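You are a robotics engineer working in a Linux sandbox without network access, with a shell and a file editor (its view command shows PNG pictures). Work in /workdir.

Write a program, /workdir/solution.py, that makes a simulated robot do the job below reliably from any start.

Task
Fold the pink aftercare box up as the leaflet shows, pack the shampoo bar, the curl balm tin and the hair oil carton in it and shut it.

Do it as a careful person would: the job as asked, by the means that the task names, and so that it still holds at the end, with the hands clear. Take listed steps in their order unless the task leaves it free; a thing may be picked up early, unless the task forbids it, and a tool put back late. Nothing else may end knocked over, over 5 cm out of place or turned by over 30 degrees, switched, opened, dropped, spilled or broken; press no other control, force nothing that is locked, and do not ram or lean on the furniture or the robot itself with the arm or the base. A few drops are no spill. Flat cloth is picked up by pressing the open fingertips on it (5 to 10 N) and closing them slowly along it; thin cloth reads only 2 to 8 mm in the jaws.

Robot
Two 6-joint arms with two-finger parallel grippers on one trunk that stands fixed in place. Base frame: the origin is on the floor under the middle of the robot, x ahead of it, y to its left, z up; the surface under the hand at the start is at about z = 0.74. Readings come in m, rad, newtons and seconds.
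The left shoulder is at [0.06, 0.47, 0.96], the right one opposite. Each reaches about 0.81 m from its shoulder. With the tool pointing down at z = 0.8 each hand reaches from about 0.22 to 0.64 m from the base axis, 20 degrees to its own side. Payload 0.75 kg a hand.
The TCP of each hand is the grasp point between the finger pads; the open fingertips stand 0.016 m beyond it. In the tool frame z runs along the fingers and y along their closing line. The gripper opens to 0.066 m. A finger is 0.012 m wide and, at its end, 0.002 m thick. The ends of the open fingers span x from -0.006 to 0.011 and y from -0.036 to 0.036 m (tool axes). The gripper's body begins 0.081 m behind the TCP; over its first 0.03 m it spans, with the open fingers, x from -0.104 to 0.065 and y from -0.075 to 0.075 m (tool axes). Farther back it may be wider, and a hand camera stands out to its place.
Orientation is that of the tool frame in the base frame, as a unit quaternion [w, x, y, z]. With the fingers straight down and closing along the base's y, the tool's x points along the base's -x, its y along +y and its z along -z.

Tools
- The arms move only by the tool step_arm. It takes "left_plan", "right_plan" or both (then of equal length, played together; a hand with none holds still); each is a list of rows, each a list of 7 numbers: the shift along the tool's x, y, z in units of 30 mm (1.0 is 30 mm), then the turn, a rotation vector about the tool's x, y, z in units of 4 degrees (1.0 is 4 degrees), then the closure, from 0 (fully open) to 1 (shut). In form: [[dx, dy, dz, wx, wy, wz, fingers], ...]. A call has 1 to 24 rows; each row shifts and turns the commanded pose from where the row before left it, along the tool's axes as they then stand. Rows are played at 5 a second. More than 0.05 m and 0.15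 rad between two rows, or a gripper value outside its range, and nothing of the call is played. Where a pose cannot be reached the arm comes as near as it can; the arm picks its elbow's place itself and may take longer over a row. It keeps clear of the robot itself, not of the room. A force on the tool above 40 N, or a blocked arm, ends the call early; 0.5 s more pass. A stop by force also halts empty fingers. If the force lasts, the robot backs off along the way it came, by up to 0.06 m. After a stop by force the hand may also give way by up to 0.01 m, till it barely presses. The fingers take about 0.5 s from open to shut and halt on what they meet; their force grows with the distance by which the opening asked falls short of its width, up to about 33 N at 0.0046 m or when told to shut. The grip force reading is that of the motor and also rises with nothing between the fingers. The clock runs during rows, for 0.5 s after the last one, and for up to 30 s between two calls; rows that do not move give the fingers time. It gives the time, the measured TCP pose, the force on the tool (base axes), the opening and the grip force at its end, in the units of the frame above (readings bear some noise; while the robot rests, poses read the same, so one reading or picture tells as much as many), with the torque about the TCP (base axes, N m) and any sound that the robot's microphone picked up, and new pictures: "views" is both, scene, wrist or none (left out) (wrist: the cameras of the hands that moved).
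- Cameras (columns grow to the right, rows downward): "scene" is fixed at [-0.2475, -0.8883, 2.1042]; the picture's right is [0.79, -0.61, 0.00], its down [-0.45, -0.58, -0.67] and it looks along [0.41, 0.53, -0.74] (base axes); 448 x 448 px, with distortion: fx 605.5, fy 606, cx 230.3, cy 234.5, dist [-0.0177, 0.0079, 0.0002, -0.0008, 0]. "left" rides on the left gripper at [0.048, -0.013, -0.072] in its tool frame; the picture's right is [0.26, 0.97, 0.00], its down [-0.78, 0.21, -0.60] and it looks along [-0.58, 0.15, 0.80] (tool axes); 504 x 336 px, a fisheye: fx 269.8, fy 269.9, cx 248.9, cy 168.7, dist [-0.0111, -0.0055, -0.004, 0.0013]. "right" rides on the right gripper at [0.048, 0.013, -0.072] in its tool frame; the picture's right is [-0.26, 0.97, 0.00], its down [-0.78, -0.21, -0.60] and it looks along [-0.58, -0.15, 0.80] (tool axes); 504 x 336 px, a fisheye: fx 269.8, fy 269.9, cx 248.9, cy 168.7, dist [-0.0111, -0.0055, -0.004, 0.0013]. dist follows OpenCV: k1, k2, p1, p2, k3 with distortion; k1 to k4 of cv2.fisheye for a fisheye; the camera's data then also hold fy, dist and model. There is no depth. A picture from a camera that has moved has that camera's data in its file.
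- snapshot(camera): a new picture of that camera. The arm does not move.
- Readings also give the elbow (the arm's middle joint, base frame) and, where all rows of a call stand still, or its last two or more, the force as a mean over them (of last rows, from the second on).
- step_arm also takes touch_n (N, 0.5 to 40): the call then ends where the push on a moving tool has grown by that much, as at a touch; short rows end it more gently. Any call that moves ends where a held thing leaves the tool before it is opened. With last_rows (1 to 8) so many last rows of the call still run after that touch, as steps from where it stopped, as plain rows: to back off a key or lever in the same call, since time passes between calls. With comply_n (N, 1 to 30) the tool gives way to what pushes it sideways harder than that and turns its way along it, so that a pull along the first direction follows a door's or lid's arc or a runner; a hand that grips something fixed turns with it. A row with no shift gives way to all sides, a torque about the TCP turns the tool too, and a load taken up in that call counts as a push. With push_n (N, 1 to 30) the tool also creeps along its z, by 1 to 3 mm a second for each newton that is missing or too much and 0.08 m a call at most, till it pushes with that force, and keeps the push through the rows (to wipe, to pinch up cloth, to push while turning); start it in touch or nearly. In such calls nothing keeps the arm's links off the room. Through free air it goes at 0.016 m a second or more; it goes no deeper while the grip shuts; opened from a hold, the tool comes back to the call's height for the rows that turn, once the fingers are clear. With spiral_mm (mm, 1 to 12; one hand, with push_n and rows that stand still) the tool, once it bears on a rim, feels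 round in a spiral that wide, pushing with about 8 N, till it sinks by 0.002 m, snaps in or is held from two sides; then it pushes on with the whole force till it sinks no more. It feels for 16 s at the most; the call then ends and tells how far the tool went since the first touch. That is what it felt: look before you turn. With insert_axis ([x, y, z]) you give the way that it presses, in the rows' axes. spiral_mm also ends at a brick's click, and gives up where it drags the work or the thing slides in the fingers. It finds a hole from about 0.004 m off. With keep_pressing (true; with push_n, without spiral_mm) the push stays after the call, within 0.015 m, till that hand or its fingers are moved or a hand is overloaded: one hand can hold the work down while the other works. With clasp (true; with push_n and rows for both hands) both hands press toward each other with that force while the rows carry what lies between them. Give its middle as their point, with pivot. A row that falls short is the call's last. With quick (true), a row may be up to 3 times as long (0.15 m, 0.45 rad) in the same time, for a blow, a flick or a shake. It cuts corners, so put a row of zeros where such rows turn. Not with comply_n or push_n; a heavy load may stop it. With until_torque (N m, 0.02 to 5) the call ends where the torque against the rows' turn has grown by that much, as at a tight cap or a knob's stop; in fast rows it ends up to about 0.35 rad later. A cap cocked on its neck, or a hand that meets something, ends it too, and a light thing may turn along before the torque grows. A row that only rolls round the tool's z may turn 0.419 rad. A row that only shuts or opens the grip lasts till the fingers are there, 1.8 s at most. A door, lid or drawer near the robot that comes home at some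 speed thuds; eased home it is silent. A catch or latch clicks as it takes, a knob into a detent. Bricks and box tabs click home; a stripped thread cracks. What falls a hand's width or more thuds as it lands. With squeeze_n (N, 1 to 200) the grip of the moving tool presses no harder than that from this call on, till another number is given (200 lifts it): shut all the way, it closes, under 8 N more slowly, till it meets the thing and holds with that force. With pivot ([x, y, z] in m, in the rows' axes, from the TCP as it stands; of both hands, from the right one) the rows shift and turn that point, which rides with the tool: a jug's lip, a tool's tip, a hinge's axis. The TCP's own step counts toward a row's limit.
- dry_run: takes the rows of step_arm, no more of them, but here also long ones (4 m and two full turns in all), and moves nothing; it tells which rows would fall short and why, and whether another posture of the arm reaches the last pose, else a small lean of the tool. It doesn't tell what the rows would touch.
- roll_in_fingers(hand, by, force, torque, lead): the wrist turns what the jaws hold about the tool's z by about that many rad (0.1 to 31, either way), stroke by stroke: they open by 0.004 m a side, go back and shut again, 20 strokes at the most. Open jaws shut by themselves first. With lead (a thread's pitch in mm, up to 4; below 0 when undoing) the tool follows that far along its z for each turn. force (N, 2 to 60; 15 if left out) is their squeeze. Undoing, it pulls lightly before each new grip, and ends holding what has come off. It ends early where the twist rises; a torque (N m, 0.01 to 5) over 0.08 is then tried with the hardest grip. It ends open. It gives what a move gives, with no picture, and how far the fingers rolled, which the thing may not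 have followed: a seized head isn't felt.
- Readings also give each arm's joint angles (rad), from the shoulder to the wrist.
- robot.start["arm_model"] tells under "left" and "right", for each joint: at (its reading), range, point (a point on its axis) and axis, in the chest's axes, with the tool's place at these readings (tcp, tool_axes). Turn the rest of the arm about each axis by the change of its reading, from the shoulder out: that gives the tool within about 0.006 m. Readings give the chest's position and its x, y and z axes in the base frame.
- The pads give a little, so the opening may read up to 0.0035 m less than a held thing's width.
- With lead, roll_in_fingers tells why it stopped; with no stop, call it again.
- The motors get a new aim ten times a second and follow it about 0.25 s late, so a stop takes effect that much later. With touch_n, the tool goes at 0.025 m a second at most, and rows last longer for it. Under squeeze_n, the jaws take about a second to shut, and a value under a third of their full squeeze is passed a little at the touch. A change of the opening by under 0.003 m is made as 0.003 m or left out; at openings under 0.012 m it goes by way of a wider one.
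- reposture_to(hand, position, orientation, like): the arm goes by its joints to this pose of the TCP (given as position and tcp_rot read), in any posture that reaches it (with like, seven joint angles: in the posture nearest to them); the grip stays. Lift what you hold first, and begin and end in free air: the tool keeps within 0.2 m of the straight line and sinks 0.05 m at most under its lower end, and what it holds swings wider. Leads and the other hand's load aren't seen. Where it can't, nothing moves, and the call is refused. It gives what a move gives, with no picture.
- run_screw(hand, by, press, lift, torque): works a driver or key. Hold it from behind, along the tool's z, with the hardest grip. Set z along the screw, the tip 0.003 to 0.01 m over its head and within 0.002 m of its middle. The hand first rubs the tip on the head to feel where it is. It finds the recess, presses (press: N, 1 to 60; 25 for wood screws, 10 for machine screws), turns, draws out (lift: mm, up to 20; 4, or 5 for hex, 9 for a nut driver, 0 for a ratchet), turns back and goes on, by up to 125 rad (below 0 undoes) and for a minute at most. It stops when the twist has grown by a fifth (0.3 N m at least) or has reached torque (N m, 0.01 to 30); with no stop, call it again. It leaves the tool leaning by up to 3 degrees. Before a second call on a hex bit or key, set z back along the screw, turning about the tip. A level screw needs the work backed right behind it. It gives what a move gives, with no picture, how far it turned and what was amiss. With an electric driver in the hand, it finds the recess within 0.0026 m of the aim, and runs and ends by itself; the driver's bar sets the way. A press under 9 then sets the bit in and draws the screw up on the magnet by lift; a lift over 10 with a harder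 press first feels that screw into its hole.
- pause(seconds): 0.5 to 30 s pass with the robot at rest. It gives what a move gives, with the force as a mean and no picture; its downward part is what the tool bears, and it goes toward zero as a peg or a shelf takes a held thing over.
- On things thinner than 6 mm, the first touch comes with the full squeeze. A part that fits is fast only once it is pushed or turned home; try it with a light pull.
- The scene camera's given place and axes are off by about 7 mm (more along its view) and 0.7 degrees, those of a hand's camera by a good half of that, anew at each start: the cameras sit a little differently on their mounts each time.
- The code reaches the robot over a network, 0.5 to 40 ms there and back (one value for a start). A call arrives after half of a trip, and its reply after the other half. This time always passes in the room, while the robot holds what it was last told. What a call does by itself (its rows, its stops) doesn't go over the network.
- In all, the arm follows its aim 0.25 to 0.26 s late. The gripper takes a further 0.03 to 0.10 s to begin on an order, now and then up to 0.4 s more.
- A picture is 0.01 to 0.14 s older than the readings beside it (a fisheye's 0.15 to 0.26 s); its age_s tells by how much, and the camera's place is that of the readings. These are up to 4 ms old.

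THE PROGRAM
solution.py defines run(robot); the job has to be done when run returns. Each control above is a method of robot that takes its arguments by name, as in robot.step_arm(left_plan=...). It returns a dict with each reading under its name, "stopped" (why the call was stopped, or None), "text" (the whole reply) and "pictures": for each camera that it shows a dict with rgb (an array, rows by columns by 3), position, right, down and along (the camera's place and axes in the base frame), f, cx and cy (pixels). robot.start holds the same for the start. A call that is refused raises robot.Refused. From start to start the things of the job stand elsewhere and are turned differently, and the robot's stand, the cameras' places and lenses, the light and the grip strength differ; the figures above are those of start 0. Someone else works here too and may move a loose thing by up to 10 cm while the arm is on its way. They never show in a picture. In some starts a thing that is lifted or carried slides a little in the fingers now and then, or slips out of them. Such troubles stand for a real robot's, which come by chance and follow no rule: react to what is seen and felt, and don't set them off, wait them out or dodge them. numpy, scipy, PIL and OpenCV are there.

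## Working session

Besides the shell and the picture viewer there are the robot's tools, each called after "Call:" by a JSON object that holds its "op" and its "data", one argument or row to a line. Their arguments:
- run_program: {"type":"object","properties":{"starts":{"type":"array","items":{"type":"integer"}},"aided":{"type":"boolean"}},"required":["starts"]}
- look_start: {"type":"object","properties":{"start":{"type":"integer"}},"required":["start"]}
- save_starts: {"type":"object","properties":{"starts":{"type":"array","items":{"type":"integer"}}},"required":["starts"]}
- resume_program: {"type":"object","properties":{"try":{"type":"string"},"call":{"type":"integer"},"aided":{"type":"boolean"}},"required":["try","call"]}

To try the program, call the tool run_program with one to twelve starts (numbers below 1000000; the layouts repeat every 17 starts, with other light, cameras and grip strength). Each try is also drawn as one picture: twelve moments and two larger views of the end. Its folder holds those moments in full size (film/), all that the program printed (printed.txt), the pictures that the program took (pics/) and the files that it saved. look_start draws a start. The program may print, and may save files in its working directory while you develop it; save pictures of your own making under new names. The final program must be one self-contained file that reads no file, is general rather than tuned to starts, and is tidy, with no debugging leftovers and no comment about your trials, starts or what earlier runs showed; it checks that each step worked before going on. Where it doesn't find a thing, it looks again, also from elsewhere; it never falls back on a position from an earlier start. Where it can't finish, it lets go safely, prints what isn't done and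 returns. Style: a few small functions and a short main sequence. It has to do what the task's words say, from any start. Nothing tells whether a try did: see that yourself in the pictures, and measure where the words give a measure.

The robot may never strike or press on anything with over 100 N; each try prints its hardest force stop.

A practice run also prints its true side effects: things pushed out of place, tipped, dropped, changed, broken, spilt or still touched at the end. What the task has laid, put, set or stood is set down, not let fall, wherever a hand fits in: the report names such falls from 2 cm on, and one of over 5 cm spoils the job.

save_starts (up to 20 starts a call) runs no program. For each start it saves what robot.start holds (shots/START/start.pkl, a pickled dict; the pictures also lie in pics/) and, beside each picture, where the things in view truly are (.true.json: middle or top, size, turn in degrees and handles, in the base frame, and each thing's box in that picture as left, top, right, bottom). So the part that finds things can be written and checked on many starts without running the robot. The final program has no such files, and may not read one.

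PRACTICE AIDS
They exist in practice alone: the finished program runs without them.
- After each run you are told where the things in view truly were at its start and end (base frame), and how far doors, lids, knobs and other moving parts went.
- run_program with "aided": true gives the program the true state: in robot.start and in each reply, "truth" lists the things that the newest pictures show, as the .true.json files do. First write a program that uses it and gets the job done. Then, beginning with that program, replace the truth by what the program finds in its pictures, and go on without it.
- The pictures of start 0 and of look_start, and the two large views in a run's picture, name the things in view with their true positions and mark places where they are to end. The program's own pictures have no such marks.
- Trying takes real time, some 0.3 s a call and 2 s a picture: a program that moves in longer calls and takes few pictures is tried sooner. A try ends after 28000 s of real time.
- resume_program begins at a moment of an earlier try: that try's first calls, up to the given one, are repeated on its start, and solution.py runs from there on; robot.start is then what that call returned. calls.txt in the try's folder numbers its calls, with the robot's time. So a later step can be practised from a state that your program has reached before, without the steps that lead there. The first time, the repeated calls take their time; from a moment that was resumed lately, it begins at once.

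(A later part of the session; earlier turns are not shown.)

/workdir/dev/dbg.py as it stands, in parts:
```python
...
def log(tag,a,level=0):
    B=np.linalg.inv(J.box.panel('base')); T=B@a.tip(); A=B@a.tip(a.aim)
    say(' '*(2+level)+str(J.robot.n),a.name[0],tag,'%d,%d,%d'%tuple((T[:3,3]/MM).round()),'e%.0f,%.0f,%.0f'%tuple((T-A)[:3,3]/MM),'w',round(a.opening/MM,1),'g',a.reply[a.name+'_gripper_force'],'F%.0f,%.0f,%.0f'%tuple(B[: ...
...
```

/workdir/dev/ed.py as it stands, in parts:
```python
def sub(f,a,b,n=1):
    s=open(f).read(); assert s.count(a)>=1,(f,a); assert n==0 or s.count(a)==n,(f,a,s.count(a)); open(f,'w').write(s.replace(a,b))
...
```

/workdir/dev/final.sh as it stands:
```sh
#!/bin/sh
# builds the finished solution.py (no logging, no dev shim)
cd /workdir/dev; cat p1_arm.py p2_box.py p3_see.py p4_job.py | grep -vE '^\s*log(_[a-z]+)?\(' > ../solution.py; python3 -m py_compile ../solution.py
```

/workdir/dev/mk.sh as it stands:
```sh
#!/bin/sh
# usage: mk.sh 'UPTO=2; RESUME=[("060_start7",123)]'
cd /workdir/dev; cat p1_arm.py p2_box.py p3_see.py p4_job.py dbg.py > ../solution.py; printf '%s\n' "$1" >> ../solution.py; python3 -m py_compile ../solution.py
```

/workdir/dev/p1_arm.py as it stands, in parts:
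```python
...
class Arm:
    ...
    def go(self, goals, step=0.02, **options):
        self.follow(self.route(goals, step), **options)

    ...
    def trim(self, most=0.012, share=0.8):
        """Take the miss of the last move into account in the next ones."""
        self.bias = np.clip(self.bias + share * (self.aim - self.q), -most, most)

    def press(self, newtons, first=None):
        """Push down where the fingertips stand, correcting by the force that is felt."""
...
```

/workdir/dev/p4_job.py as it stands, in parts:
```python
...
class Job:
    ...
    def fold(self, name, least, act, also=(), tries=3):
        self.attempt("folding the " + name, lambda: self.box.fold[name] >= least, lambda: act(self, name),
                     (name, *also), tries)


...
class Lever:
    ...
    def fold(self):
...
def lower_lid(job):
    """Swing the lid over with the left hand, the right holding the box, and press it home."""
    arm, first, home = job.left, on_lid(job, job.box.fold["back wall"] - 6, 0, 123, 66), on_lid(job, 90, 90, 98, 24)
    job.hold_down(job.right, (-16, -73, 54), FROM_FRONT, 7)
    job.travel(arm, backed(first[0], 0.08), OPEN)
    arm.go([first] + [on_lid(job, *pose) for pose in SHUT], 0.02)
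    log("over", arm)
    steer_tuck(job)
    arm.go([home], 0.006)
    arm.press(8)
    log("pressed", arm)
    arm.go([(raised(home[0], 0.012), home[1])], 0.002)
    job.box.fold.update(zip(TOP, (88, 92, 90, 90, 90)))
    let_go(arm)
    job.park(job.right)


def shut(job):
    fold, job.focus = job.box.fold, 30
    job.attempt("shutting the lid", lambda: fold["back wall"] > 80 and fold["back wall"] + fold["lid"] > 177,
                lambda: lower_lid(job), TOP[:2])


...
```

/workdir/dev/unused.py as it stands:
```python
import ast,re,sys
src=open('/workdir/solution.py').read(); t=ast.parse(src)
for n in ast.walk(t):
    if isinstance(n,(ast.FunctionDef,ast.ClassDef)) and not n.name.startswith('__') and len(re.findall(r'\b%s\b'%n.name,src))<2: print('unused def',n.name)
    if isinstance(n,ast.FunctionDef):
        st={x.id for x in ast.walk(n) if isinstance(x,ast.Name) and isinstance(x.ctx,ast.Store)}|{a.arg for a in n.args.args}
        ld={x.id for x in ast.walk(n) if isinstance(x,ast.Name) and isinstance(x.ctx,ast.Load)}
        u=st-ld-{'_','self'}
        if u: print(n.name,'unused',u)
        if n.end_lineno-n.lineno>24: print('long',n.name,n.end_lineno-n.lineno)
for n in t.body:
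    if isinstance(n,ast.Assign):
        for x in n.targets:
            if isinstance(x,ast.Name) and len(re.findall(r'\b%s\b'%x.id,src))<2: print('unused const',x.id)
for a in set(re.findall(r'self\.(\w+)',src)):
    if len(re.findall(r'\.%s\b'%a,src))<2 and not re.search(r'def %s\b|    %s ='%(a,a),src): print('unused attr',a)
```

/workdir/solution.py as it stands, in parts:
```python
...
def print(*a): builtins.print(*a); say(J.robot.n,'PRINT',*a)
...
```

```bash
cd /workdir && python3 -c "
from PIL import Image
a=[Image.open('runs/079_start26/pics/%s_left.png'%n) for n in ('834','836')]
im=Image.new('RGB',(1008,336)); im.paste(a[0],(0,0)); im.paste(a[1],(504,0)); im=im.resize((1512,504),Image.LANCZOS); im.save('/tmp/end79.png')"; dev/final.sh; python3 dev/unused.py; awk 'length>120' solution.py | wc -l; wc solution.py; cd dev; for f in p1_arm p2_box p3_see p4_job; do cp $f.py bak/${f}_079.py; done
```

```text
0
 1595  8944 69555 solution.py
```

View /tmp/end79.png

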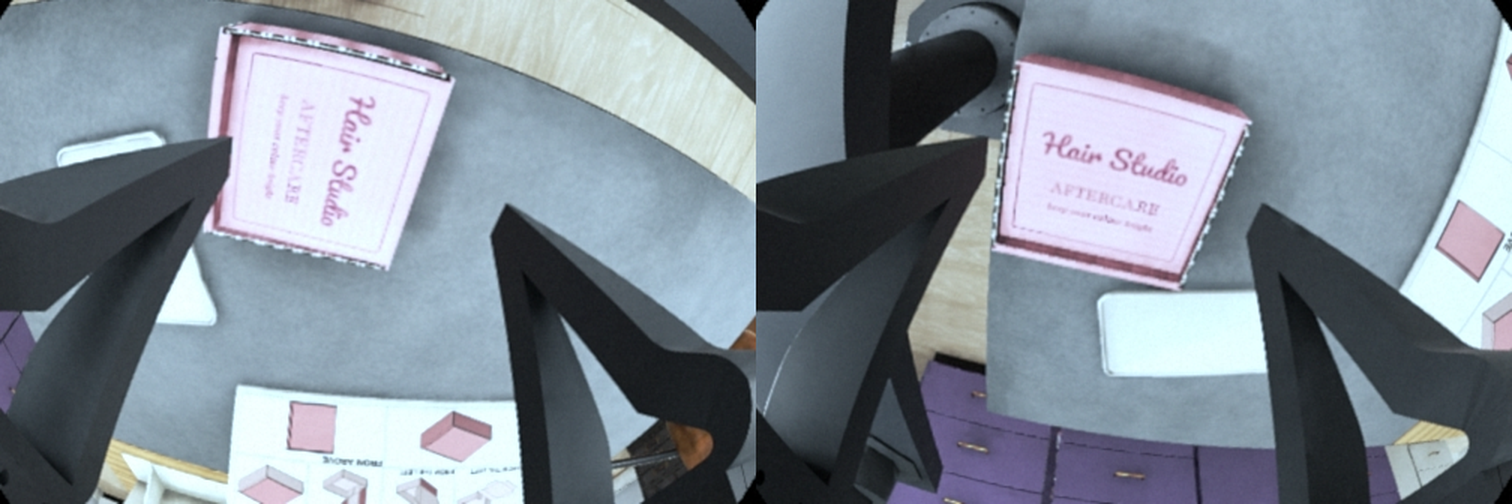

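```bash
cd /workdir && sed -n 1,330p solution.py
```

```text
"""Folds the pink aftercare box as its leaflet shows, packs the three goods and shuts the lid.

The hands' cameras first measure each arm's errors against the flat blank. Every crease is then folded
past square, as card springs back, and looked at again; a step that has not worked is repeated.
"""
from contextlib import suppress
from copy import deepcopy
from itertools import product

import cv2
import numpy as np
from scipy.spatial.transform import Rotation

MM = 1e-3
JOINTS = [0, 1, 3, 4, 5, 6]
OPEN = 0.066
ELBOW_MIN = 0.55
TABLE = 0.74
TIP = np.array([3.4, 0.0, 15.65]) * MM
DOWN = np.diag([-1.0, 1.0, -1.0])


# Geometry

def rotv(v):
    return cv2.Rodrigues(np.asarray(v, float))[0]


def logr(R):
    return Rotation.from_matrix(R).as_rotvec()


def rx(deg):
    return rotv([np.radians(deg), 0, 0])


def ry(deg):
    return rotv([0, np.radians(deg), 0])


def rz(deg):
    return rotv([0, 0, np.radians(deg)])


def frame(R, p):
    T = np.eye(4)
    T[:3, :3], T[:3, 3] = R, p
    return T


def motion(numbers):
    return frame(rotv(numbers[3:6]), numbers[:3])


def apply(T, points):
    return np.asarray(points) @ T[:3, :3].T + T[:3, 3]


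def blend(A, B, s):
    R = A[:3, :3] @ rotv(s * logr(A[:3, :3].T @ B[:3, :3]))
    return frame(R, (1 - s) * A[:3, 3] + s * B[:3, 3])


def gap(A, B):
    return np.linalg.norm(A[:3, 3] - B[:3, 3]), np.linalg.norm(logr(A[:3, :3].T @ B[:3, :3]))


# The arms

class Mishap(Exception):
    """A step did not go as planned."""


class OutOfReach(Mishap):
    """An arm was asked for a pose that it cannot take."""


class Arm:
    """One arm: its kinematics, its calibration and what its motors were last told."""

    STIFFNESS = np.array([62, 290, 220, 40, 85, 12])
    SAG = np.array([0, 23, 20, 45, 45, 0]) * 1e-3
    DRAG = np.array([2, 2, 2, 2, 2, 0]) * 1e-3
    LOAD_DRAG = np.array([0, 12, 11, 30, 30, 0]) * 1e-3

    def __init__(self, robot, name):
        self.robot, self.name = robot, name
        model = robot.start["arm_model"][name]
        chest = np.array(robot.start["chest position"])
        self.at = np.array(model["at"])[JOINTS]
        self.range = np.array(model["range"])[JOINTS]
        self.points = np.array(model["point"])[JOINTS] + chest
        axes = np.array(model["axis"])[JOINTS]
        self.axes = axes / np.linalg.norm(axes, axis=1, keepdims=True)
        self.home = frame(Rotation.from_matrix(np.array(model["tool_axes"]).T).as_matrix(), model["tcp"] + chest)
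        reach = self.points[4] - self.points[0]
        self.heading = np.arctan2(reach[1], reach[0])
        self.correct(np.zeros(15))
        self.clicks = 0
        self.read(robot.start)
        picture = robot.start["pictures"][name]
        axes = Rotation.from_matrix(np.c_[picture["right"], picture["down"], picture["along"]]).as_matrix()
        self.mount = np.linalg.inv(self.chain(self.q)[0]) @ frame(axes, picture["position"])
        self.told, self.width = self.q, min(self.opening, OPEN)
        self.forget()

    def correct(self, errors):
        """Set the errors of the six joints' readings, of the arm's foot and of the camera's mount."""
        self.errors, self.offset, self.shift = errors, errors[:6], errors[6:9]

    def forget(self):
        self.aim, self.bias, self.way, self.push = self.q, np.zeros(6), np.zeros(6), np.zeros(3)

    def chain(self, q):
        T, points, axes = np.eye(4), [], []
        for point, axis, angle in zip(self.points, self.axes, q - self.at):
            points.append(apply(T, point))
            axes.append(T[:3, :3] @ axis)
            R = rotv(axis * angle)
            T = T @ frame(R, point - R @ point)
        return T @ self.home, np.array(points), np.array(axes)

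    def tip(self, q=None):
        """True pose of the point midway between the fingertips."""
        T = self.chain((self.q if q is None else q) + self.offset)[0]
        return frame(T[:3, :3], apply(T, TIP) + self.shift)

    def camera(self, q):
        return self.tip(q) @ frame(np.eye(3), -TIP) @ self.mount @ motion(self.errors[9:])

    def solve(self, tip, q):
        """Joint readings near q that put the fingertips at a true pose, and by how much they miss it."""
        goal = apply(tip, -TIP) - self.shift
        for _ in range(60):
            now, points, axes = self.chain(q + self.offset)
            miss = np.r_[goal - now[:3, 3], 0.2 * logr(tip[:3, :3] @ now[:3, :3].T)]
            if np.abs(miss).max() < 2e-5:
                break
            J = np.r_[np.cross(axes, now[:3, 3] - points).T, 0.2 * axes.T]
            step = J.T @ np.linalg.solve(J @ J.T + 2e-5 * np.eye(6), miss)
            q = q + step * min(1, 0.3 / np.abs(step).max())
            q = np.clip(q, self.range[:, 0] + 0.05, self.range[:, 1] - 0.05)
            q[2] = max(q[2], ELBOW_MIN)
        return q, np.linalg.norm(miss)

    def read(self, reply):
        q = np.array(reply[self.name + "_joint angles"])[JOINTS]
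        tcp, points, axes = self.chain(q)
        J = np.cross(axes, tcp[:3, 3] - points).T
        miss = reply[self.name + "_position"] - tcp[:3, 3]
        self.q = q + J.T @ np.linalg.solve(J @ J.T + 0.02 * np.eye(3), miss)
        self.force = np.array(reply[self.name + "_ft_force"])
        self.opening = reply[self.name + "_width"]
        self.clicks += str(reply.get("heard")).count("click")
        self.reply = reply

    def lead(self, q, push):
        """Motor aim that holds the joints at q against sag and friction while the fingertips push."""
        tcp, points, axes = self.chain(q)
        masses = ((points[2], 2, 0.5), (points[4], 4, 0.5), (apply(tcp, [0, 0, -0.1]), 6, 1.0))
        load = sum(m * (np.arange(6) < n) * np.cross(axes, points - p)[:, 2] for p, n, m in masses)
        self.way = np.clip(self.way + (q - self.aim) / 3e-3, -1, 1)
        if push[2] < 0:
            self.way[1:3] = 1, 0
        self.aim = q
        effort = np.cross(axes, apply(tcp, TIP) - points) @ push / self.STIFFNESS
        return q + self.way * (self.DRAG + self.LOAD_DRAG * np.abs(load)) - self.SAG * load + self.bias + effort

    def row(self, told, width):
        step = np.linalg.inv(self.chain(self.told)[0]) @ self.chain(told)[0]
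        self.told, self.width = told, width
        row = (*step[:3, 3] / 0.03, *np.degrees(logr(step[:3, :3])) / 4, np.clip(1 - width / OPEN, 0, 1))
        return [float(v) for v in row]

    def interrupted(self):
        """Whether the last call ended early because the grip gave way; any other stop is a mishap."""
        stop = self.reply["stopped"]
        if stop and "left the tool" not in stop:
            self.told, self.width = self.q, min(self.opening, OPEN)
            self.forget()
            raise Mishap(stop)
        return bool(stop)

    def aim_at(self, told):
        """Go by the joints to a motor aim. Unlike rows, this does not depend on the aim before."""
        T = self.chain(told)[0]
        x, y, z, w = Rotation.from_matrix(T[:3, :3]).as_quat()
        try:
            self.read(self.robot.reposture_to(hand=self.name, position=T[:3, 3].tolist(), orientation=[w, x, y, z],
                                              like=np.insert(told, 2, 0).tolist()))
        except self.robot.Refused as refusal:
            raise OutOfReach(refusal) from None
        self.told = told
        if self.interrupted():
            self.aim_at(told)

    def play(self, orders, **options):
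        """Send (motor aim, opening) orders. Card that slides off a fingertip is no reason to stop."""
        while orders:
            rows, done = [], []
            for i, (told, width) in enumerate(orders):
                length, turn = gap(self.chain(self.told)[0], self.chain(told)[0])
                n = int(max(length / 0.045, turn / 0.135)) + 1
                if len(rows) + n > 24:
                    break
                rows += [self.row(q, width) for q in np.linspace(self.told, told, n + 1)[1:]]
                done += [i] * (n - 1) + [i + 1]
            self.read(self.robot.step_arm(**{self.name + "_plan": rows}, **options))
            if self.interrupted():
                row = int(self.reply["stopped"].split()[3])
                orders = orders[max(done[row - 1] - 1, 0):]
                self.aim_at(orders[0][0])
            else:
                orders = orders[done[-1]:]

    def route(self, goals, step, slack=0.004):
        """Joint angles and jaw openings, row by row, through (tip pose, opening) goals."""
        route, q, width = [], self.aim, self.width
        for goal, new_width in goals:
            start = self.tip(q)
            length, turn = gap(start, goal)
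            n = int(max(length / step, turn / min(5 * step, 0.12))) + 1
            for s in np.arange(1, n + 1) / n:
                q, miss = self.solve(blend(start, goal, s), q)
                route.append((q, width + s * (new_width - width)))
            if miss > slack:
                raise OutOfReach("the %s hand does not reach" % self.name)
            width = new_width
        return route

    def follow(self, route, push=(0, 0, 0), wait=0, **options):
        before, self.push, orders = self.push, np.array(push, float), []
        for i, (q, width) in enumerate(route):
            s = min(1, (i + 1) / min(3, len(route)))
            orders.append((self.lead(q, before + s * (self.push - before)), width))
        self.play(orders + orders[-1:] * wait, **options)

    def go(self, goals, step=0.02, **options):
        self.follow(self.route(goals, step), **options)

    def grip(self, width, squeeze=200, wait=4):
        self.follow([(self.aim, width)], self.push, wait, squeeze_n=squeeze)

    def trim(self, most=0.012, share=0.8):
        """Take the miss of the last move into account in the next ones."""
        self.bias = np.clip(self.bias + share * (self.aim - self.q), -most, most)

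    def press(self, newtons, first=None):
        """Push down where the fingertips stand, correcting by the force that is felt."""
        push = np.array([0.0, 0.0, first or -newtons])
        for _ in range(3):
            self.follow([(self.aim, self.width)], push, wait=3)
            if abs(self.force[2] - newtons) < 3:
                break
            push[2] = np.clip(push[2] + 0.8 * (self.force[2] - newtons), -newtons - 10, -1)

    def posture(self, tips, spare=0.0):
        """Joint angles, elbow up and wrist unflipped, for a run of tip poses; None where it is out of reach."""
        away = tips[0][:2, 3] - self.points[0][:2]
        waist = self.at[0] + self.axes[0][2] * (np.arctan2(away[1], away[0]) - self.heading)
        for roll in (0.0, 2.0, -2.0):
            q, run = np.array([waist, 0.4, 1.5, 0.0, 1.2, roll]), []
            for tip in tips:
                q, miss = self.solve(tip, q)
                if miss > MM or q[4] < 0.1 or abs(q[5]) > self.range[5, 1] - 0.05 - spare:
                    break
                run.append(q)
            else:
                return np.array(run)
        return None

    def travel(self, tip, width, clear, **options):
        """Go through free air, at least at height clear, to a tip pose."""
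        lifted = [T.copy() for T in (self.tip(self.aim), tip)]
        for T in lifted:
            T[2, 3] = max(T[2, 3], clear)
        run = self.posture([lifted[1], tip])
        if run is None:
            raise OutOfReach("the %s hand does not reach" % self.name)
        if self.tip()[2, 3] < clear - 0.01:
            self.follow(self.route([(lifted[0], self.width)], 0.035, slack=0.1))
        self.forget()
        self.aim_at(self.lead(run[0], self.push))
        self.go([(tip, width)], 0.03, squeeze_n=200, **options)


def together(*moves):
    """Move both hands at once; each move is an arm and its (tip pose, opening) goals, one to a row."""
    plans = {arm.name + "_plan": [arm.row(arm.lead(q, arm.push), width) for q, width in arm.route(goals, 1)]
             for arm, goals in moves}
    reply = moves[0][0].robot.step_arm(**plans)
    for arm, _ in moves:
        arm.read(reply)
        if reply["stopped"]:
            arm.told = arm.q
            arm.forget()
    if reply["stopped"]:
        raise Mishap(reply["stopped"])


# The box

CARD = 3.0
HINGES = {  # panel: parent, a point of its crease on the flat blank (mm), the direction in which it runs out
    "right side": ("base", (81.5, 0), 0),
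    "left side": ("base", (-81.5, 0), 180),
    "right front ear": ("right side", (81.5, -73.2), -90),
    "right back ear": ("right side", (81.5, 73.2), 90),
    "left front ear": ("left side", (-81.5, -73.2), -90),
    "left back ear": ("left side", (-81.5, 73.2), 90),
    "front wall": ("base", (0, -76.5), -90),
    "wall top": ("front wall", (0, -125.7), -90),
    "inner wall": ("wall top", (0, -132.6), -90),
    "back wall": ("base", (0, 76.5), 90),
    "lid": ("back wall", (0, 125.7), 90),
    "right lid wing": ("lid", (77, 197), 0),
    "left lid wing": ("lid", (-77, 197), 180),
    "lid flap": ("lid", (0, 268.6), 90),
}
OUTLINES = [  # convex pieces of the right half of the blank (mm); two corners stand for a piece that spans both halves
    ("base", [(81.5, -76.5), (81.5, 76.5)]),
    ("front wall", [(82.7, -125.7), (82.7, -76.5)]),
    ("wall top", [(79.5, -132.6), (79.5, -125.7)]),
    ("inner wall", [(76, -179.1), (78.7, -132.6)]),
    ("back wall", [(81.8, 76.5), (81.8, 125.7)]),
    ("lid", [(77, 125.7), (77, 268.6)]),
    ("lid flap", [(72.8, 268.6), (61, 309.5)]),
    ("inner wall", [(28, -179.1), (29, -182.2), (60, -182.2), (61, -179.1)]),
    ("right side", [(81.5, -73.2), (130.8, -73.2), (130.8, 73.2), (81.5, 73.2)]),
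    ("right front ear", [(84.5, -73.2), (84.5, -133), (118, -133.7), (127.6, -115), (128.8, -73.2)]),
```

```bash
cd /workdir/dev && cat ed.py && python3 - <<'E'
from ed import *
sub('p4_job.py','''    arm.go([home], 0.006)
    arm.press(8)
    log("pressed", arm)
''','''    arm.go([home], 0.006)
    log("home", arm)
    arm.trim()
    arm.go([home], wait=2)
    log("pressed", arm)
''')
E
./mk.sh 'RESUME=[("079_start26",746)]'; grep -n '^746\|^745\|^747' ../runs/079_start26/calls.txt | cut -c1-100
```

```text
def sub(f,a,b,n=1):
    s=open(f).read(); assert s.count(a)>=1,(f,a); assert n==0 or s.count(a)==n,(f,a,s.count(a)); open(f,'w').write(s.replace(a,b))
def cut(f,a,b,new):
    s=open(f).read(); i=s.index(a); j=s.index(b,i); open(f,'w').write(s[:i]+new+s[j:])
745:745 1276.5 s reposture_to
746:746 1277.6 s step_arm
747:747 1280.2 s reposture_to
```

Call:
{"op": "resume_program", "data": {
  "try": "079_start26",
  "call": 746,
  "aided": true
}}

```text
start 26: the program ran to its end; ended at 1326 s after 30 calls; force stops 0; side effects: none; picture: runs/080_start26/film.png
truly, at the start (base frame, m): pink aftercare box middle [0.495, 0.214, 0.741], turned -8.0 degrees; shampoo bar middle [0.447, -0.106, 0.754], turned -70.0 degrees; pink aftercare box inside top [0.495, 0.216, 0.743], turned -8.0 degrees; curl balm tin middle [0.522, -0.085, 0.754], turned -82.0 degrees; hair oil carton middle [0.592, -0.066, 0.754], turned -77.0 degrees; goods tray middle [0.519, -0.086, 0.745], turned -74.0 degrees; pink aftercare box left front ear middle [0.376, 0.128, 0.741], turned to -0.0 degrees (shut 90.0, open 0.0); pink aftercare box inner wall middle [0.473, 0.059, 0.741], turned to 0.0 degrees (shut 90.0, open 0.0); pink aftercare box left side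 middle [0.39, 0.229, 0.741], turned to -0.0 degrees (shut 90.0, open 0.0); pink aftercare box wall top middle [0.477, 0.086, 0.741], turned to -0.0 degrees (shut 90.0, open 0.0); pink aftercare box front wall middle [0.481, 0.114, 0.741], turned to -0.0 degrees (shut 90.0, open 0.0); pink aftercare box left back ear middle [0.405, 0.329, 0.741], turned to 0.0 degrees (shut 90.0, open 0.0); pink aftercare box right front ear middle [0.585, 0.097, 0.741], turned to -0.0 degrees (shut 90.0, open 0.0); pink aftercare box back wall middle [0.51, 0.314, 0.741], turned to -0.0 degrees (shut 90.0, open 0.0); pink aftercare box left lid wing middle [0.429, 0.426, 0.741], turned to 0.0 degrees (shut 90.0, open 0.0); pink aftercare box right side middle [0.6, 0.199, 0.741], turned to -0.0 degrees (shut 90.0, open 0.0)
truly, at the end (base frame, m): pink aftercare box middle [0.368, 0.09, 0.741], turned 0.0 degrees; pink aftercare box back wall middle [0.368, 0.168, 0.766], turned to 87.4 degrees (shut 90.0, open 0.0); pink aftercare box lid middle [0.368, 0.097, 0.791], turned to 92.0 degrees (shut 90.0, open 0.0); pink aftercare box left lid wing middle [0.291, 0.094, 0.773], turned to 90.2 degrees (shut 90.0, open 0.0); pink aftercare box left side middle [0.286, 0.09, 0.766], turned to 89.2 degrees (shut 90.0, open 0.0); pink aftercare box right side middle [0.45, 0.09, 0.766], turned to 89.2 degrees (shut 90.0, open 0.0); pink aftercare box wall top middle [0.368, 0.017, 0.791], turned to 79.1 degrees (shut 90.0, open 0.0); pink aftercare box lid flap middle [0.368, 0.025, 0.772], turned to 87.6 degrees (shut 90.0, open 0.0); pink aftercare box inner wall middle [0.368, 0.02, 0.768], turned to 99.9 degrees (shut 90.0, open 0.0); pink aftercare box front wall middle [0.368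, 0.013, 0.766], turned to 89.5 degrees (shut 90.0, open 0.0); goods tray middle [0.519, -0.086, 0.745], turned -74.0 degrees
truly, parts that move: pink aftercare box left front ear turns from 90 (shut) to 0 (open) degrees: -0 at the start, -0 to 89.9 on the way, 89.6 at the end; pink aftercare box inner wall turns from 90 (shut) to 0 (open) degrees: 0 at the start, 0 to 99.9 on the way, 99.9 at the end; pink aftercare box left side turns from 90 (shut) to 0 (open) degrees: -0 at the start, -0 to 89.2 on the way, 89.2 at the end; pink aftercare box wall top turns from 90 (shut) to 0 (open) degrees: -0 at the start, -0 to 79.1 on the way, 79.1 at the end; pink aftercare box front wall turns from 90 (shut) to 0 (open) degrees: -0 at the start, -0 to 89.5 on the way, 89.5 at the end; pink aftercare box left back ear turns from 90 (shut) to 0 (open) degrees: 0 at the start, 0 to 90.8 on the way, 89.5 at the end; pink aftercare box right front ear turns from 90 (shut) to 0 (open) degrees: -0 at the start, -0 to -0 on the way, -0 at the end; pink aftercare box back wall turns from 90 (shut) to 0 (open) degrees: -0 at the start, -0 to 90.5 on the way, 87.4 at the end
```

```bash
cd /workdir && dev/lg.sh 080_start26 shut | cut -c1-200 | tail -8; grep -h "l pressed" runs/07[5-6]*/log.txt 2>/dev/null | cut -c1-120 | head -20; ls runs/076_start39; cat dev/lg.sh
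```

```text
  758 r both -18,-55,89 e-2,3,2 w 0.0 g 24.3 F0,0,3 (369 85 0 y0 t0)
  759 l both -11,-26,93 e1,1,1 w 29.8 g 0.1 F-2,4,2 (368 87 0 y0 t0) li:76 lf:98
  759 r both -17,-58,70 e-1,3,2 w 0.0 g 24.4 F2,0,3 (368 87 0 y0 t0)
  760 l both -11,-28,82 e1,0,2 w 23.7 g 0.1 F-2,3,2 (368 89 0 y0 t0) li:81
  760 r both -17,-59,56 e-1,3,2 w 0.0 g 23.8 F1,-0,2 (368 89 0 y0 t0)
  763 l home -11,-30,63 e1,0,2 w 23.7 g 0.1 F-3,3,4 (368 90 0 y0 t0) li:91 lf:89
  764 l pressed -11,-30,61 e1,0,1 w 23.7 g 0.2 F-1,2,4 (368 90 0 y0 t0)
772 LOOK t1317 q0.79 (369 88 0) err -1 0 0.7 iw:97[100] bw:87 li:93 llw:98[90] peak 9
  722 l pressed -11,-29,59 e1,1,-2 w 23.7 g 0.1 F3,-2,7 (377 79 0 y1 t0) li:95 lf:85
  687 l pressed -9,-34,71 e3,-3,11 w 23.9 g 0.1 F-2,4,14 (371 71 0 y-1 t0) bw:91 li:84 lf:95
  717 l pressed -10,-34,70 e2,-4,9 w 23.0 g 0.0 F-6,6,15 (370 66 0 y0 t0) bw:91 li:84 lf:95
  745 l pressed -10,-34,70 e2,-4,10 w 23.9 g 0.1 F-5,6,14 (370 63 0 y0 t0) bw:91 li:84 lf:95
  720 l pressed -11,-29,58 e1,1,-2 w 23.3 g 0.0 F1,-2,8 (360 55 0 y-1 t0) li:95 lf:85
  703 l pressed -12,-30,57 e-0,0,-3 w 23.6 g 0.1 F2,-2,6 (371 70 0 y0 t0) li:95 lf:85
  724 l pressed -13,-29,56 e-1,2,-4 w 24.1 g 0.0 F1,-0,8 (382 69 0 y1 t0) li:95 lf:85
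  768 l pressed -11,-29,57 e1,2,-3 w 23.7 g 0.2 F2,-1,8 (376 76 0 y0 t0) bw:88 li:95 lf:85
  705 l pressed -11,-30,58 e1,1,-3 w 24.1 g 0.1 F2,-1,8 (368 69 0 y-1 t0) li:94 lf:85
  729 l pressed -11,-30,57 e1,1,-3 w 23.9 g 0.1 F2,-2,7 (370 53 0 y1 t0) li:95 lf:85
  693 l pressed -12,-30,57 e0,1,-3 w 24.1 g 0.0 F2,-1,8 (383 77 0 y1 t0) li:95 lf:85
  663 l pressed -12,-28,57 e-0,2,-3 w 22.9 g 0.1 F1,-3,7 (373 71 0 y1 t0) li:95 lf:85
  677 l pressed -11,-30,58 e1,0,-3 w 23.7 g 0.0 F1,-1,9 (367 74 0 y0 t0) li:95 lf:85
  696 l pressed -11,-30,58 e1,0,-2 w 23.2 g 0.1 F3,-2,9 (369 67 0 y2 t0) li:95 lf:85
  687 l pressed -12,-30,58 e-0,1,-2 w 23.6 g 0.1 F1,-2,8 (372 78 0 y1 t0) li:95 lf:85
  724 l pressed -11,-29,56 e1,2,-4 w 23.2 g 0.1 F2,-1,7 (375 79 0 y-2 t0) li:95 lf:85
calls.txt
film
film.png
log.txt
looks.pkl
pics
printed.txt
solution.py
states.pkl
#!/bin/sh
# lg.sh RUN FROM_STAGE TO_STAGE
sed -n "/STAGE $2/,/STAGE $3/p" /workdir/runs/$1/log.txt | cut -c1-170 | sed 's/stopped in.*left the tool.*/left/'
```

```bash
cd /workdir/dev && python3 - <<'E'
from ed import *
sub('p4_job.py','''    arm.go([home], wait=2)
    log("pressed", arm)
''','''    arm.go([home], wait=2)
    if job.box.fold["lid"] > 45:  # it has come up again, so it needs a firmer seat
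        arm.press(8)
    log("pressed", arm)
''')
sub('p4_job.py','fold["back wall"] + fold["lid"] > 177','fold["back wall"] + fold["lid"] > 176')
sub('p4_job.py','''the right holding the box, and press it home."""''','''the right holding the box, and press it flush."""''')
E
./mk.sh ''; FAST=1 python3 fake.py 9 2>&1 | tail -5; ./final.sh; python3 unused.py; awk 'length>120' ../solution.py | wc -l; grep -c "log" ../solution.py; grep -n "log" ../solution.py | head -20
for f in p1_arm p2_box p3_see p4_job; do cp $f.py bak/${f}_081.py; done; cp ../solution.py bak/solution_081.py
python3 -c "
import random; random.seed(5)
out=[]
for i,l in enumerate([9,5,7,11,12,13,15,16,9,6]):
    b=20000+i*1371; out.append(b+(l-b)%17)
print(out,[o%17 for o in out])"
```

```text
packing the hair oil carton - it is no longer where it was
call 624 right falls short by 0.007
call 624 right falls short by 0.007
ok 664 calls 1155 s
0
8
29:def logr(R):
60:    R = A[:3, :3] @ rotv(s * logr(A[:3, :3].T @ B[:3, :3]))
65:    return np.linalg.norm(A[:3, 3] - B[:3, 3]), np.linalg.norm(logr(A[:3, :3].T @ B[:3, :3]))
136:            miss = np.r_[goal - now[:3, 3], 0.2 * logr(tip[:3, :3] @ now[:3, :3].T)]
172:        row = (*step[:3, 3] / 0.03, *np.degrees(logr(step[:3, :3])) / 4, np.clip(1 - width / OPEN, 0, 1))
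450:        glare = cv2.morphologyEx(np.clip((self.rgb[..., 0] - 215) / 35, 0, 1), cv2.MORPH_OPEN, np.ones((5, 5)))
453:        dark = cv2.morphologyEx(dark, cv2.MORPH_OPEN, np.ones((7, 7)))
696:        mask = cv2.morphologyEx((strength > least).astype(np.uint8), cv2.MORPH_CLOSE, np.ones((3, 3)))
[20001, 21374, 22753, 24117, 25495, 26856, 28235, 29613, 30983, 32340] [9, 5, 7, 11, 12, 13, 15, 16, 9, 6]
```

Call:
{"op": "run_program", "data": {
  "starts": [20001,21374,22753,24117,25495,26856,28235,29613,30983,32340],
  "aided": false
}}

```text
start 20001: the program ran to its end; ended at 1402 s after 810 calls; force stops 1, the hardest at 40 N; side effects: none; picture: runs/081_start20001/film.png
truly, at the start (base frame, m): pink aftercare box middle [0.495, 0.214, 0.741], turned -8.0 degrees; shampoo bar middle [0.447, -0.106, 0.754], turned -70.0 degrees; pink aftercare box inside top [0.495, 0.216, 0.743], turned -8.0 degrees; curl balm tin middle [0.522, -0.085, 0.754], turned -82.0 degrees; hair oil carton middle [0.592, -0.066, 0.754], turned -77.0 degrees; goods tray middle [0.519, -0.086, 0.745], turned -74.0 degrees; pink aftercare box inner wall middle [0.473, 0.059, 0.741], turned to 0.0 degrees (shut 90.0, open 0.0); pink aftercare box left side middle [0.39, 0.229, 0.741], turned to -0.0 degrees (shut 90.0, open 0.0); pink aftercare box left front ear middle [0.376, 0.128, 0.741], turned to -0.0 degrees (shut 90.0, open 0.0); pink aftercare box wall top middle [0.477, 0.086, 0.741], turned to -0.0 degrees (shut 90.0, open 0.0); pink aftercare box left back ear middle [0.405, 0.329, 0.741], turned to 0.0 degrees (shut 90.0, open 0.0); pink aftercare box front wall middle [0.481, 0.114, 0.741], turned to -0.0 degrees (shut 90.0, open 0.0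); pink aftercare box back wall middle [0.51, 0.314, 0.741], turned to -0.0 degrees (shut 90.0, open 0.0); pink aftercare box left lid wing middle [0.429, 0.426, 0.741], turned to 0.0 degrees (shut 90.0, open 0.0); pink aftercare box right front ear middle [0.585, 0.097, 0.741], turned to -0.0 degrees (shut 90.0, open 0.0); pink aftercare box right side middle [0.6, 0.199, 0.741], turned to -0.0 degrees (shut 90.0, open 0.0)
truly, at the end (base frame, m): pink aftercare box middle [0.366, 0.081, 0.741], turned -1.0 degrees; pink aftercare box back wall middle [0.367, 0.158, 0.766], turned to 87.4 degrees (shut 90.0, open 0.0); pink aftercare box lid middle [0.366, 0.088, 0.79], turned to 92.7 degrees (shut 90.0, open 0.0); pink aftercare box left lid wing middle [0.289, 0.086, 0.772], turned to 88.3 degrees (shut 90.0, open 0.0); pink aftercare box left side middle [0.284, 0.082, 0.766], turned to 89.2 degrees (shut 90.0, open 0.0); pink aftercare box right side middle [0.448, 0.08, 0.766], turned to 89.2 degrees (shut 90.0, open 0.0); pink aftercare box wall top middle [0.365, 0.007, 0.791], turned to 86.4 degrees (shut 90.0, open 0.0); pink aftercare box lid flap middle [0.365, 0.016, 0.77], turned to 87.0 degrees (shut 90.0, open 0.0); pink aftercare box inner wall middle [0.365, 0.011, 0.767], turned to 92.7 degrees (shut 90.0, open 0.0); pink aftercare box front wall middle [0.365, 0.004, 0.766], turned to 89.4 degrees (shut 90.0, open 0.0); goods tray middle [0.519, -0.086, 0.745], turned -74.0 degrees
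truly, parts that move: pink aftercare box inner wall turns from 90 (shut) to 0 (open) degrees: 0 at the start, 0 to 107.9 on the way, 92.7 at the end; pink aftercare box left side turns from 90 (shut) to 0 (open) degrees: -0 at the start, -0.7 to 151.3 on the way, 89.2 at the end; pink aftercare box left front ear turns from 90 (shut) to 0 (open) degrees: -0 at the start, -38.5 to 162.8 on the way, 89.6 at the end; pink aftercare box wall top turns from 90 (shut) to 0 (open) degrees: -0 at the start, -0.1 to 97.6 on the way, 86.4 at the end; pink aftercare box left back ear turns from 90 (shut) to 0 (open) degrees: 0 at the start, -39 to 165 on the way, 89.5 at the end; pink aftercare box front wall turns from 90 (shut) to 0 (open) degrees: -0 at the start, -3.5 to 90.6 on the way, 89.4 at the end; pink aftercare box back wall turns from 90 (shut) to 0 (open) degrees: -0 at the start, -1.3 to 90.5 on the way, 87.4 at the end; pink aftercare box left lid wing turns from 90 (shut) to 0 (open) degrees: 0 at the start, 0 to 151.8 on the way, 88.3 at the end
folding the right side - stopped in row 1 (left hand): the force on the tool passed its limit at 40 N (the readings are from after the stop); the commanded pose is now the measured one

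start 21374: the program ran to its end; ended at 1299 s after 751 calls; force stops 2, the hardest at 40 N; side effects: none; picture: runs/081_start21374/film.png
truly, at the start (base frame, m): pink aftercare box middle [0.388, 0.106, 0.741], turned -8.0 degrees; shampoo bar middle [0.382, -0.155, 0.754], turned -147.0 degrees; pink aftercare box inside top [0.388, 0.107, 0.743], turned -8.0 degrees; curl balm tin middle [0.42, -0.223, 0.754], turned -159.0 degrees; hair oil carton middle [0.456, -0.286, 0.754], turned -154.0 degrees; goods tray middle [0.419, -0.22, 0.745], turned -151.0 degrees; pink aftercare box left side middle [0.282, 0.12, 0.741], turned to -0.0 degrees (shut 90.0, open 0.0); pink aftercare box front wall middle [0.374, 0.005, 0.741], turned to -0.0 degrees (shut 90.0, open 0.0); pink aftercare box left front ear middle [0.269, 0.018, 0.741], turned to -0.0 degrees (shut 90.0, open 0.0); pink aftercare box wall top middle [0.37, -0.022, 0.741], turned to -0.0 degrees (shut 90.0, open 0.0); pink aftercare box back wall middle [0.401, 0.206, 0.741], turned to -0.0 degrees (shut 90.0, open 0.0); pink aftercare box inner wall middle [0.367, -0.05, 0.741], turned to 0.0 degrees (shut 90.0, open 0.0); pink aftercare box left back ear middle [0.296, 0.22, 0.741], turned to 0.0 degrees (shut 90.0, open 0.0); pink aftercare box right side middle [0.493, 0.091, 0.741], turned to -0.0 degrees (shut 90.0, open 0.0); pink aftercare box right front ear middle [0.479, -0.01, 0.741], turned to -0.0 degrees (shut 90.0, open 0.0); pink aftercare box right back ear middle [0.506, 0.191, 0.741], turned to 0.0 degrees (shut 90.0, open 0.0)
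truly, at the end (base frame, m): pink aftercare box middle [0.37, 0.068, 0.741], turned 1.0 degrees; pink aftercare box back wall middle [0.368, 0.146, 0.766], turned to 87.5 degrees (shut 90.0, open 0.0); goods tray middle [0.419, -0.22, 0.745], turned -151.0 degrees; pink aftercare box lid middle [0.369, 0.075, 0.79], turned to 93.3 degrees (shut 90.0, open 0.0); pink aftercare box left side middle [0.288, 0.066, 0.766], turned to 89.4 degrees (shut 90.0, open 0.0); pink aftercare box right side middle [0.451, 0.07, 0.766], turned to 89.4 degrees (shut 90.0, open 0.0); pink aftercare box wall top middle [0.371, -0.005, 0.791], turned to 85.3 degrees (shut 90.0, open 0.0); pink aftercare box lid flap middle [0.371, 0.003, 0.769], turned to 86.5 degrees (shut 90.0, open 0.0); pink aftercare box inner wall middle [0.371, -0.001, 0.767], turned to 93.9 degrees (shut 90.0, open 0.0); pink aftercare box front wall middle [0.372, -0.009, 0.766], turned to 89.4 degrees (shut 90.0, open 0.0); box leaflet middle [0.688, 0.136, 0.873], turned -97.0 degrees
truly, parts that move: pink aftercare box left side turns from 90 (shut) to 0 (open) degrees: -0 at the start, -0 to 149.6 on the way, 89.4 at the end; pink aftercare box front wall turns from 90 (shut) to 0 (open) degrees: -0 at the start, -4.7 to 90.8 on the way, 89.4 at the end; pink aftercare box left front ear turns from 90 (shut) to 0 (open) degrees: -0 at the start, -32.3 to 162 on the way, 89.6 at the end; pink aftercare box wall top turns from 90 (shut) to 0 (open) degrees: -0 at the start, -0.1 to 97.3 on the way, 85.3 at the end; pink aftercare box back wall turns from 90 (shut) to 0 (open) degrees: -0 at the start, -1.3 to 90.5 on the way, 87.5 at the end; pink aftercare box inner wall turns from 90 (shut) to 0 (open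) degrees: 0 at the start, 0 to 110.5 on the way, 93.9 at the end; pink aftercare box left back ear turns from 90 (shut) to 0 (open) degrees: 0 at the start, -32.8 to 164.2 on the way, 89.4 at the end; pink aftercare box right side turns from 90 (shut) to 0 (open) degrees: -0 at the start, -0 to 143.6 on the way, 89.4 at the end
folding the right side - stopped in row 1 (left hand): the force on the tool passed its limit at 40 N (the readings are from after the stop); the commanded pose is now the measured one
folding the left side - stopped in row 5 (left hand): the force on the tool passed its limit at 40 N (the readings are from after the stop); the commanded pose is now the measured one

start 22753: the program ran to its end; ended at 1211 s after 683 calls; force stops 0; side effects: none; picture: runs/081_start22753/film.png
truly, at the start (base frame, m): pink aftercare box middle [0.379, 0.065, 0.741], turned 5.0 degrees; shampoo bar middle [0.49, -0.268, 0.754], turned 107.0 degrees; pink aftercare box inside top [0.379, 0.067, 0.743], turned 5.0 degrees; curl balm tin middle [0.414, -0.286, 0.754], turned 95.0 degrees; hair oil carton middle [0.343, -0.302, 0.754], turned 100.0 degrees; goods tray middle [0.417, -0.285, 0.745], turned 103.0 degrees; pink aftercare box left side middle [0.273, 0.056, 0.741], turned to -0.0 degrees (shut 90.0, open 0.0); pink aftercare box left front ear middle [0.283, -0.046, 0.741], turned to -0.0 degrees (shut 90.0, open 0.0); pink aftercare box front wall middle [0.388, -0.036, 0.741], turned to -0.0 degrees (shut 90.0, open 0.0); pink aftercare box left back ear middle [0.265, 0.156, 0.741], turned to 0.0 degrees (shut 90.0, open 0.0); pink aftercare box wall top middle [0.391, -0.064, 0.741], turned to -0.0 degrees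 (shut 90.0, open 0.0); pink aftercare box inner wall middle [0.393, -0.091, 0.741], turned to 0.0 degrees (shut 90.0, open 0.0); pink aftercare box back wall middle [0.37, 0.166, 0.741], turned to -0.0 degrees (shut 90.0, open 0.0); pink aftercare box right side middle [0.485, 0.075, 0.741], turned to -0.0 degrees (shut 90.0, open 0.0); pink aftercare box right front ear middle [0.494, -0.028, 0.741], turned to -0.0 degrees (shut 90.0, open 0.0); pink aftercare box left lid wing middle [0.266, 0.256, 0.741], turned to 0.0 degrees (shut 90.0, open 0.0)
truly, at the end (base frame, m): pink aftercare box middle [0.369, 0.057, 0.741], turned 0.0 degrees; goods tray middle [0.417, -0.285, 0.745], turned 103.0 degrees; pink aftercare box back wall middle [0.37, 0.135, 0.766], turned to 87.5 degrees (shut 90.0, open 0.0); pink aftercare box lid middle [0.369, 0.064, 0.789], turned to 93.4 degrees (shut 90.0, open 0.0); pink aftercare box left lid wing middle [0.293, 0.062, 0.771], turned to 94.3 degrees (shut 90.0, open 0.0); pink aftercare box left side middle [0.287, 0.057, 0.766], turned to 89.4 degrees (shut 90.0, open 0.0); pink aftercare box right side middle [0.451, 0.056, 0.766], turned to 89.4 degrees (shut 90.0, open 0.0); pink aftercare box wall top middle [0.369, -0.017, 0.791], turned to 81.7 degrees (shut 90.0, open 0.0); pink aftercare box lid flap middle [0.369, -0.008, 0.768], turned to 86.3 degrees (shut 90.0, open 0.0); pink aftercare box inner wall middle [0.369, -0.013, 0.767], turned to 97.3 degrees (shut 90.0, open 0.0); pink aftercare box front wall middle [0.369, -0.02, 0.766], turned to 89.5 degrees (shut 90.0, open 0.0); box leaflet middle [0.681, 0.088, 0.873], turned -79.0 degrees
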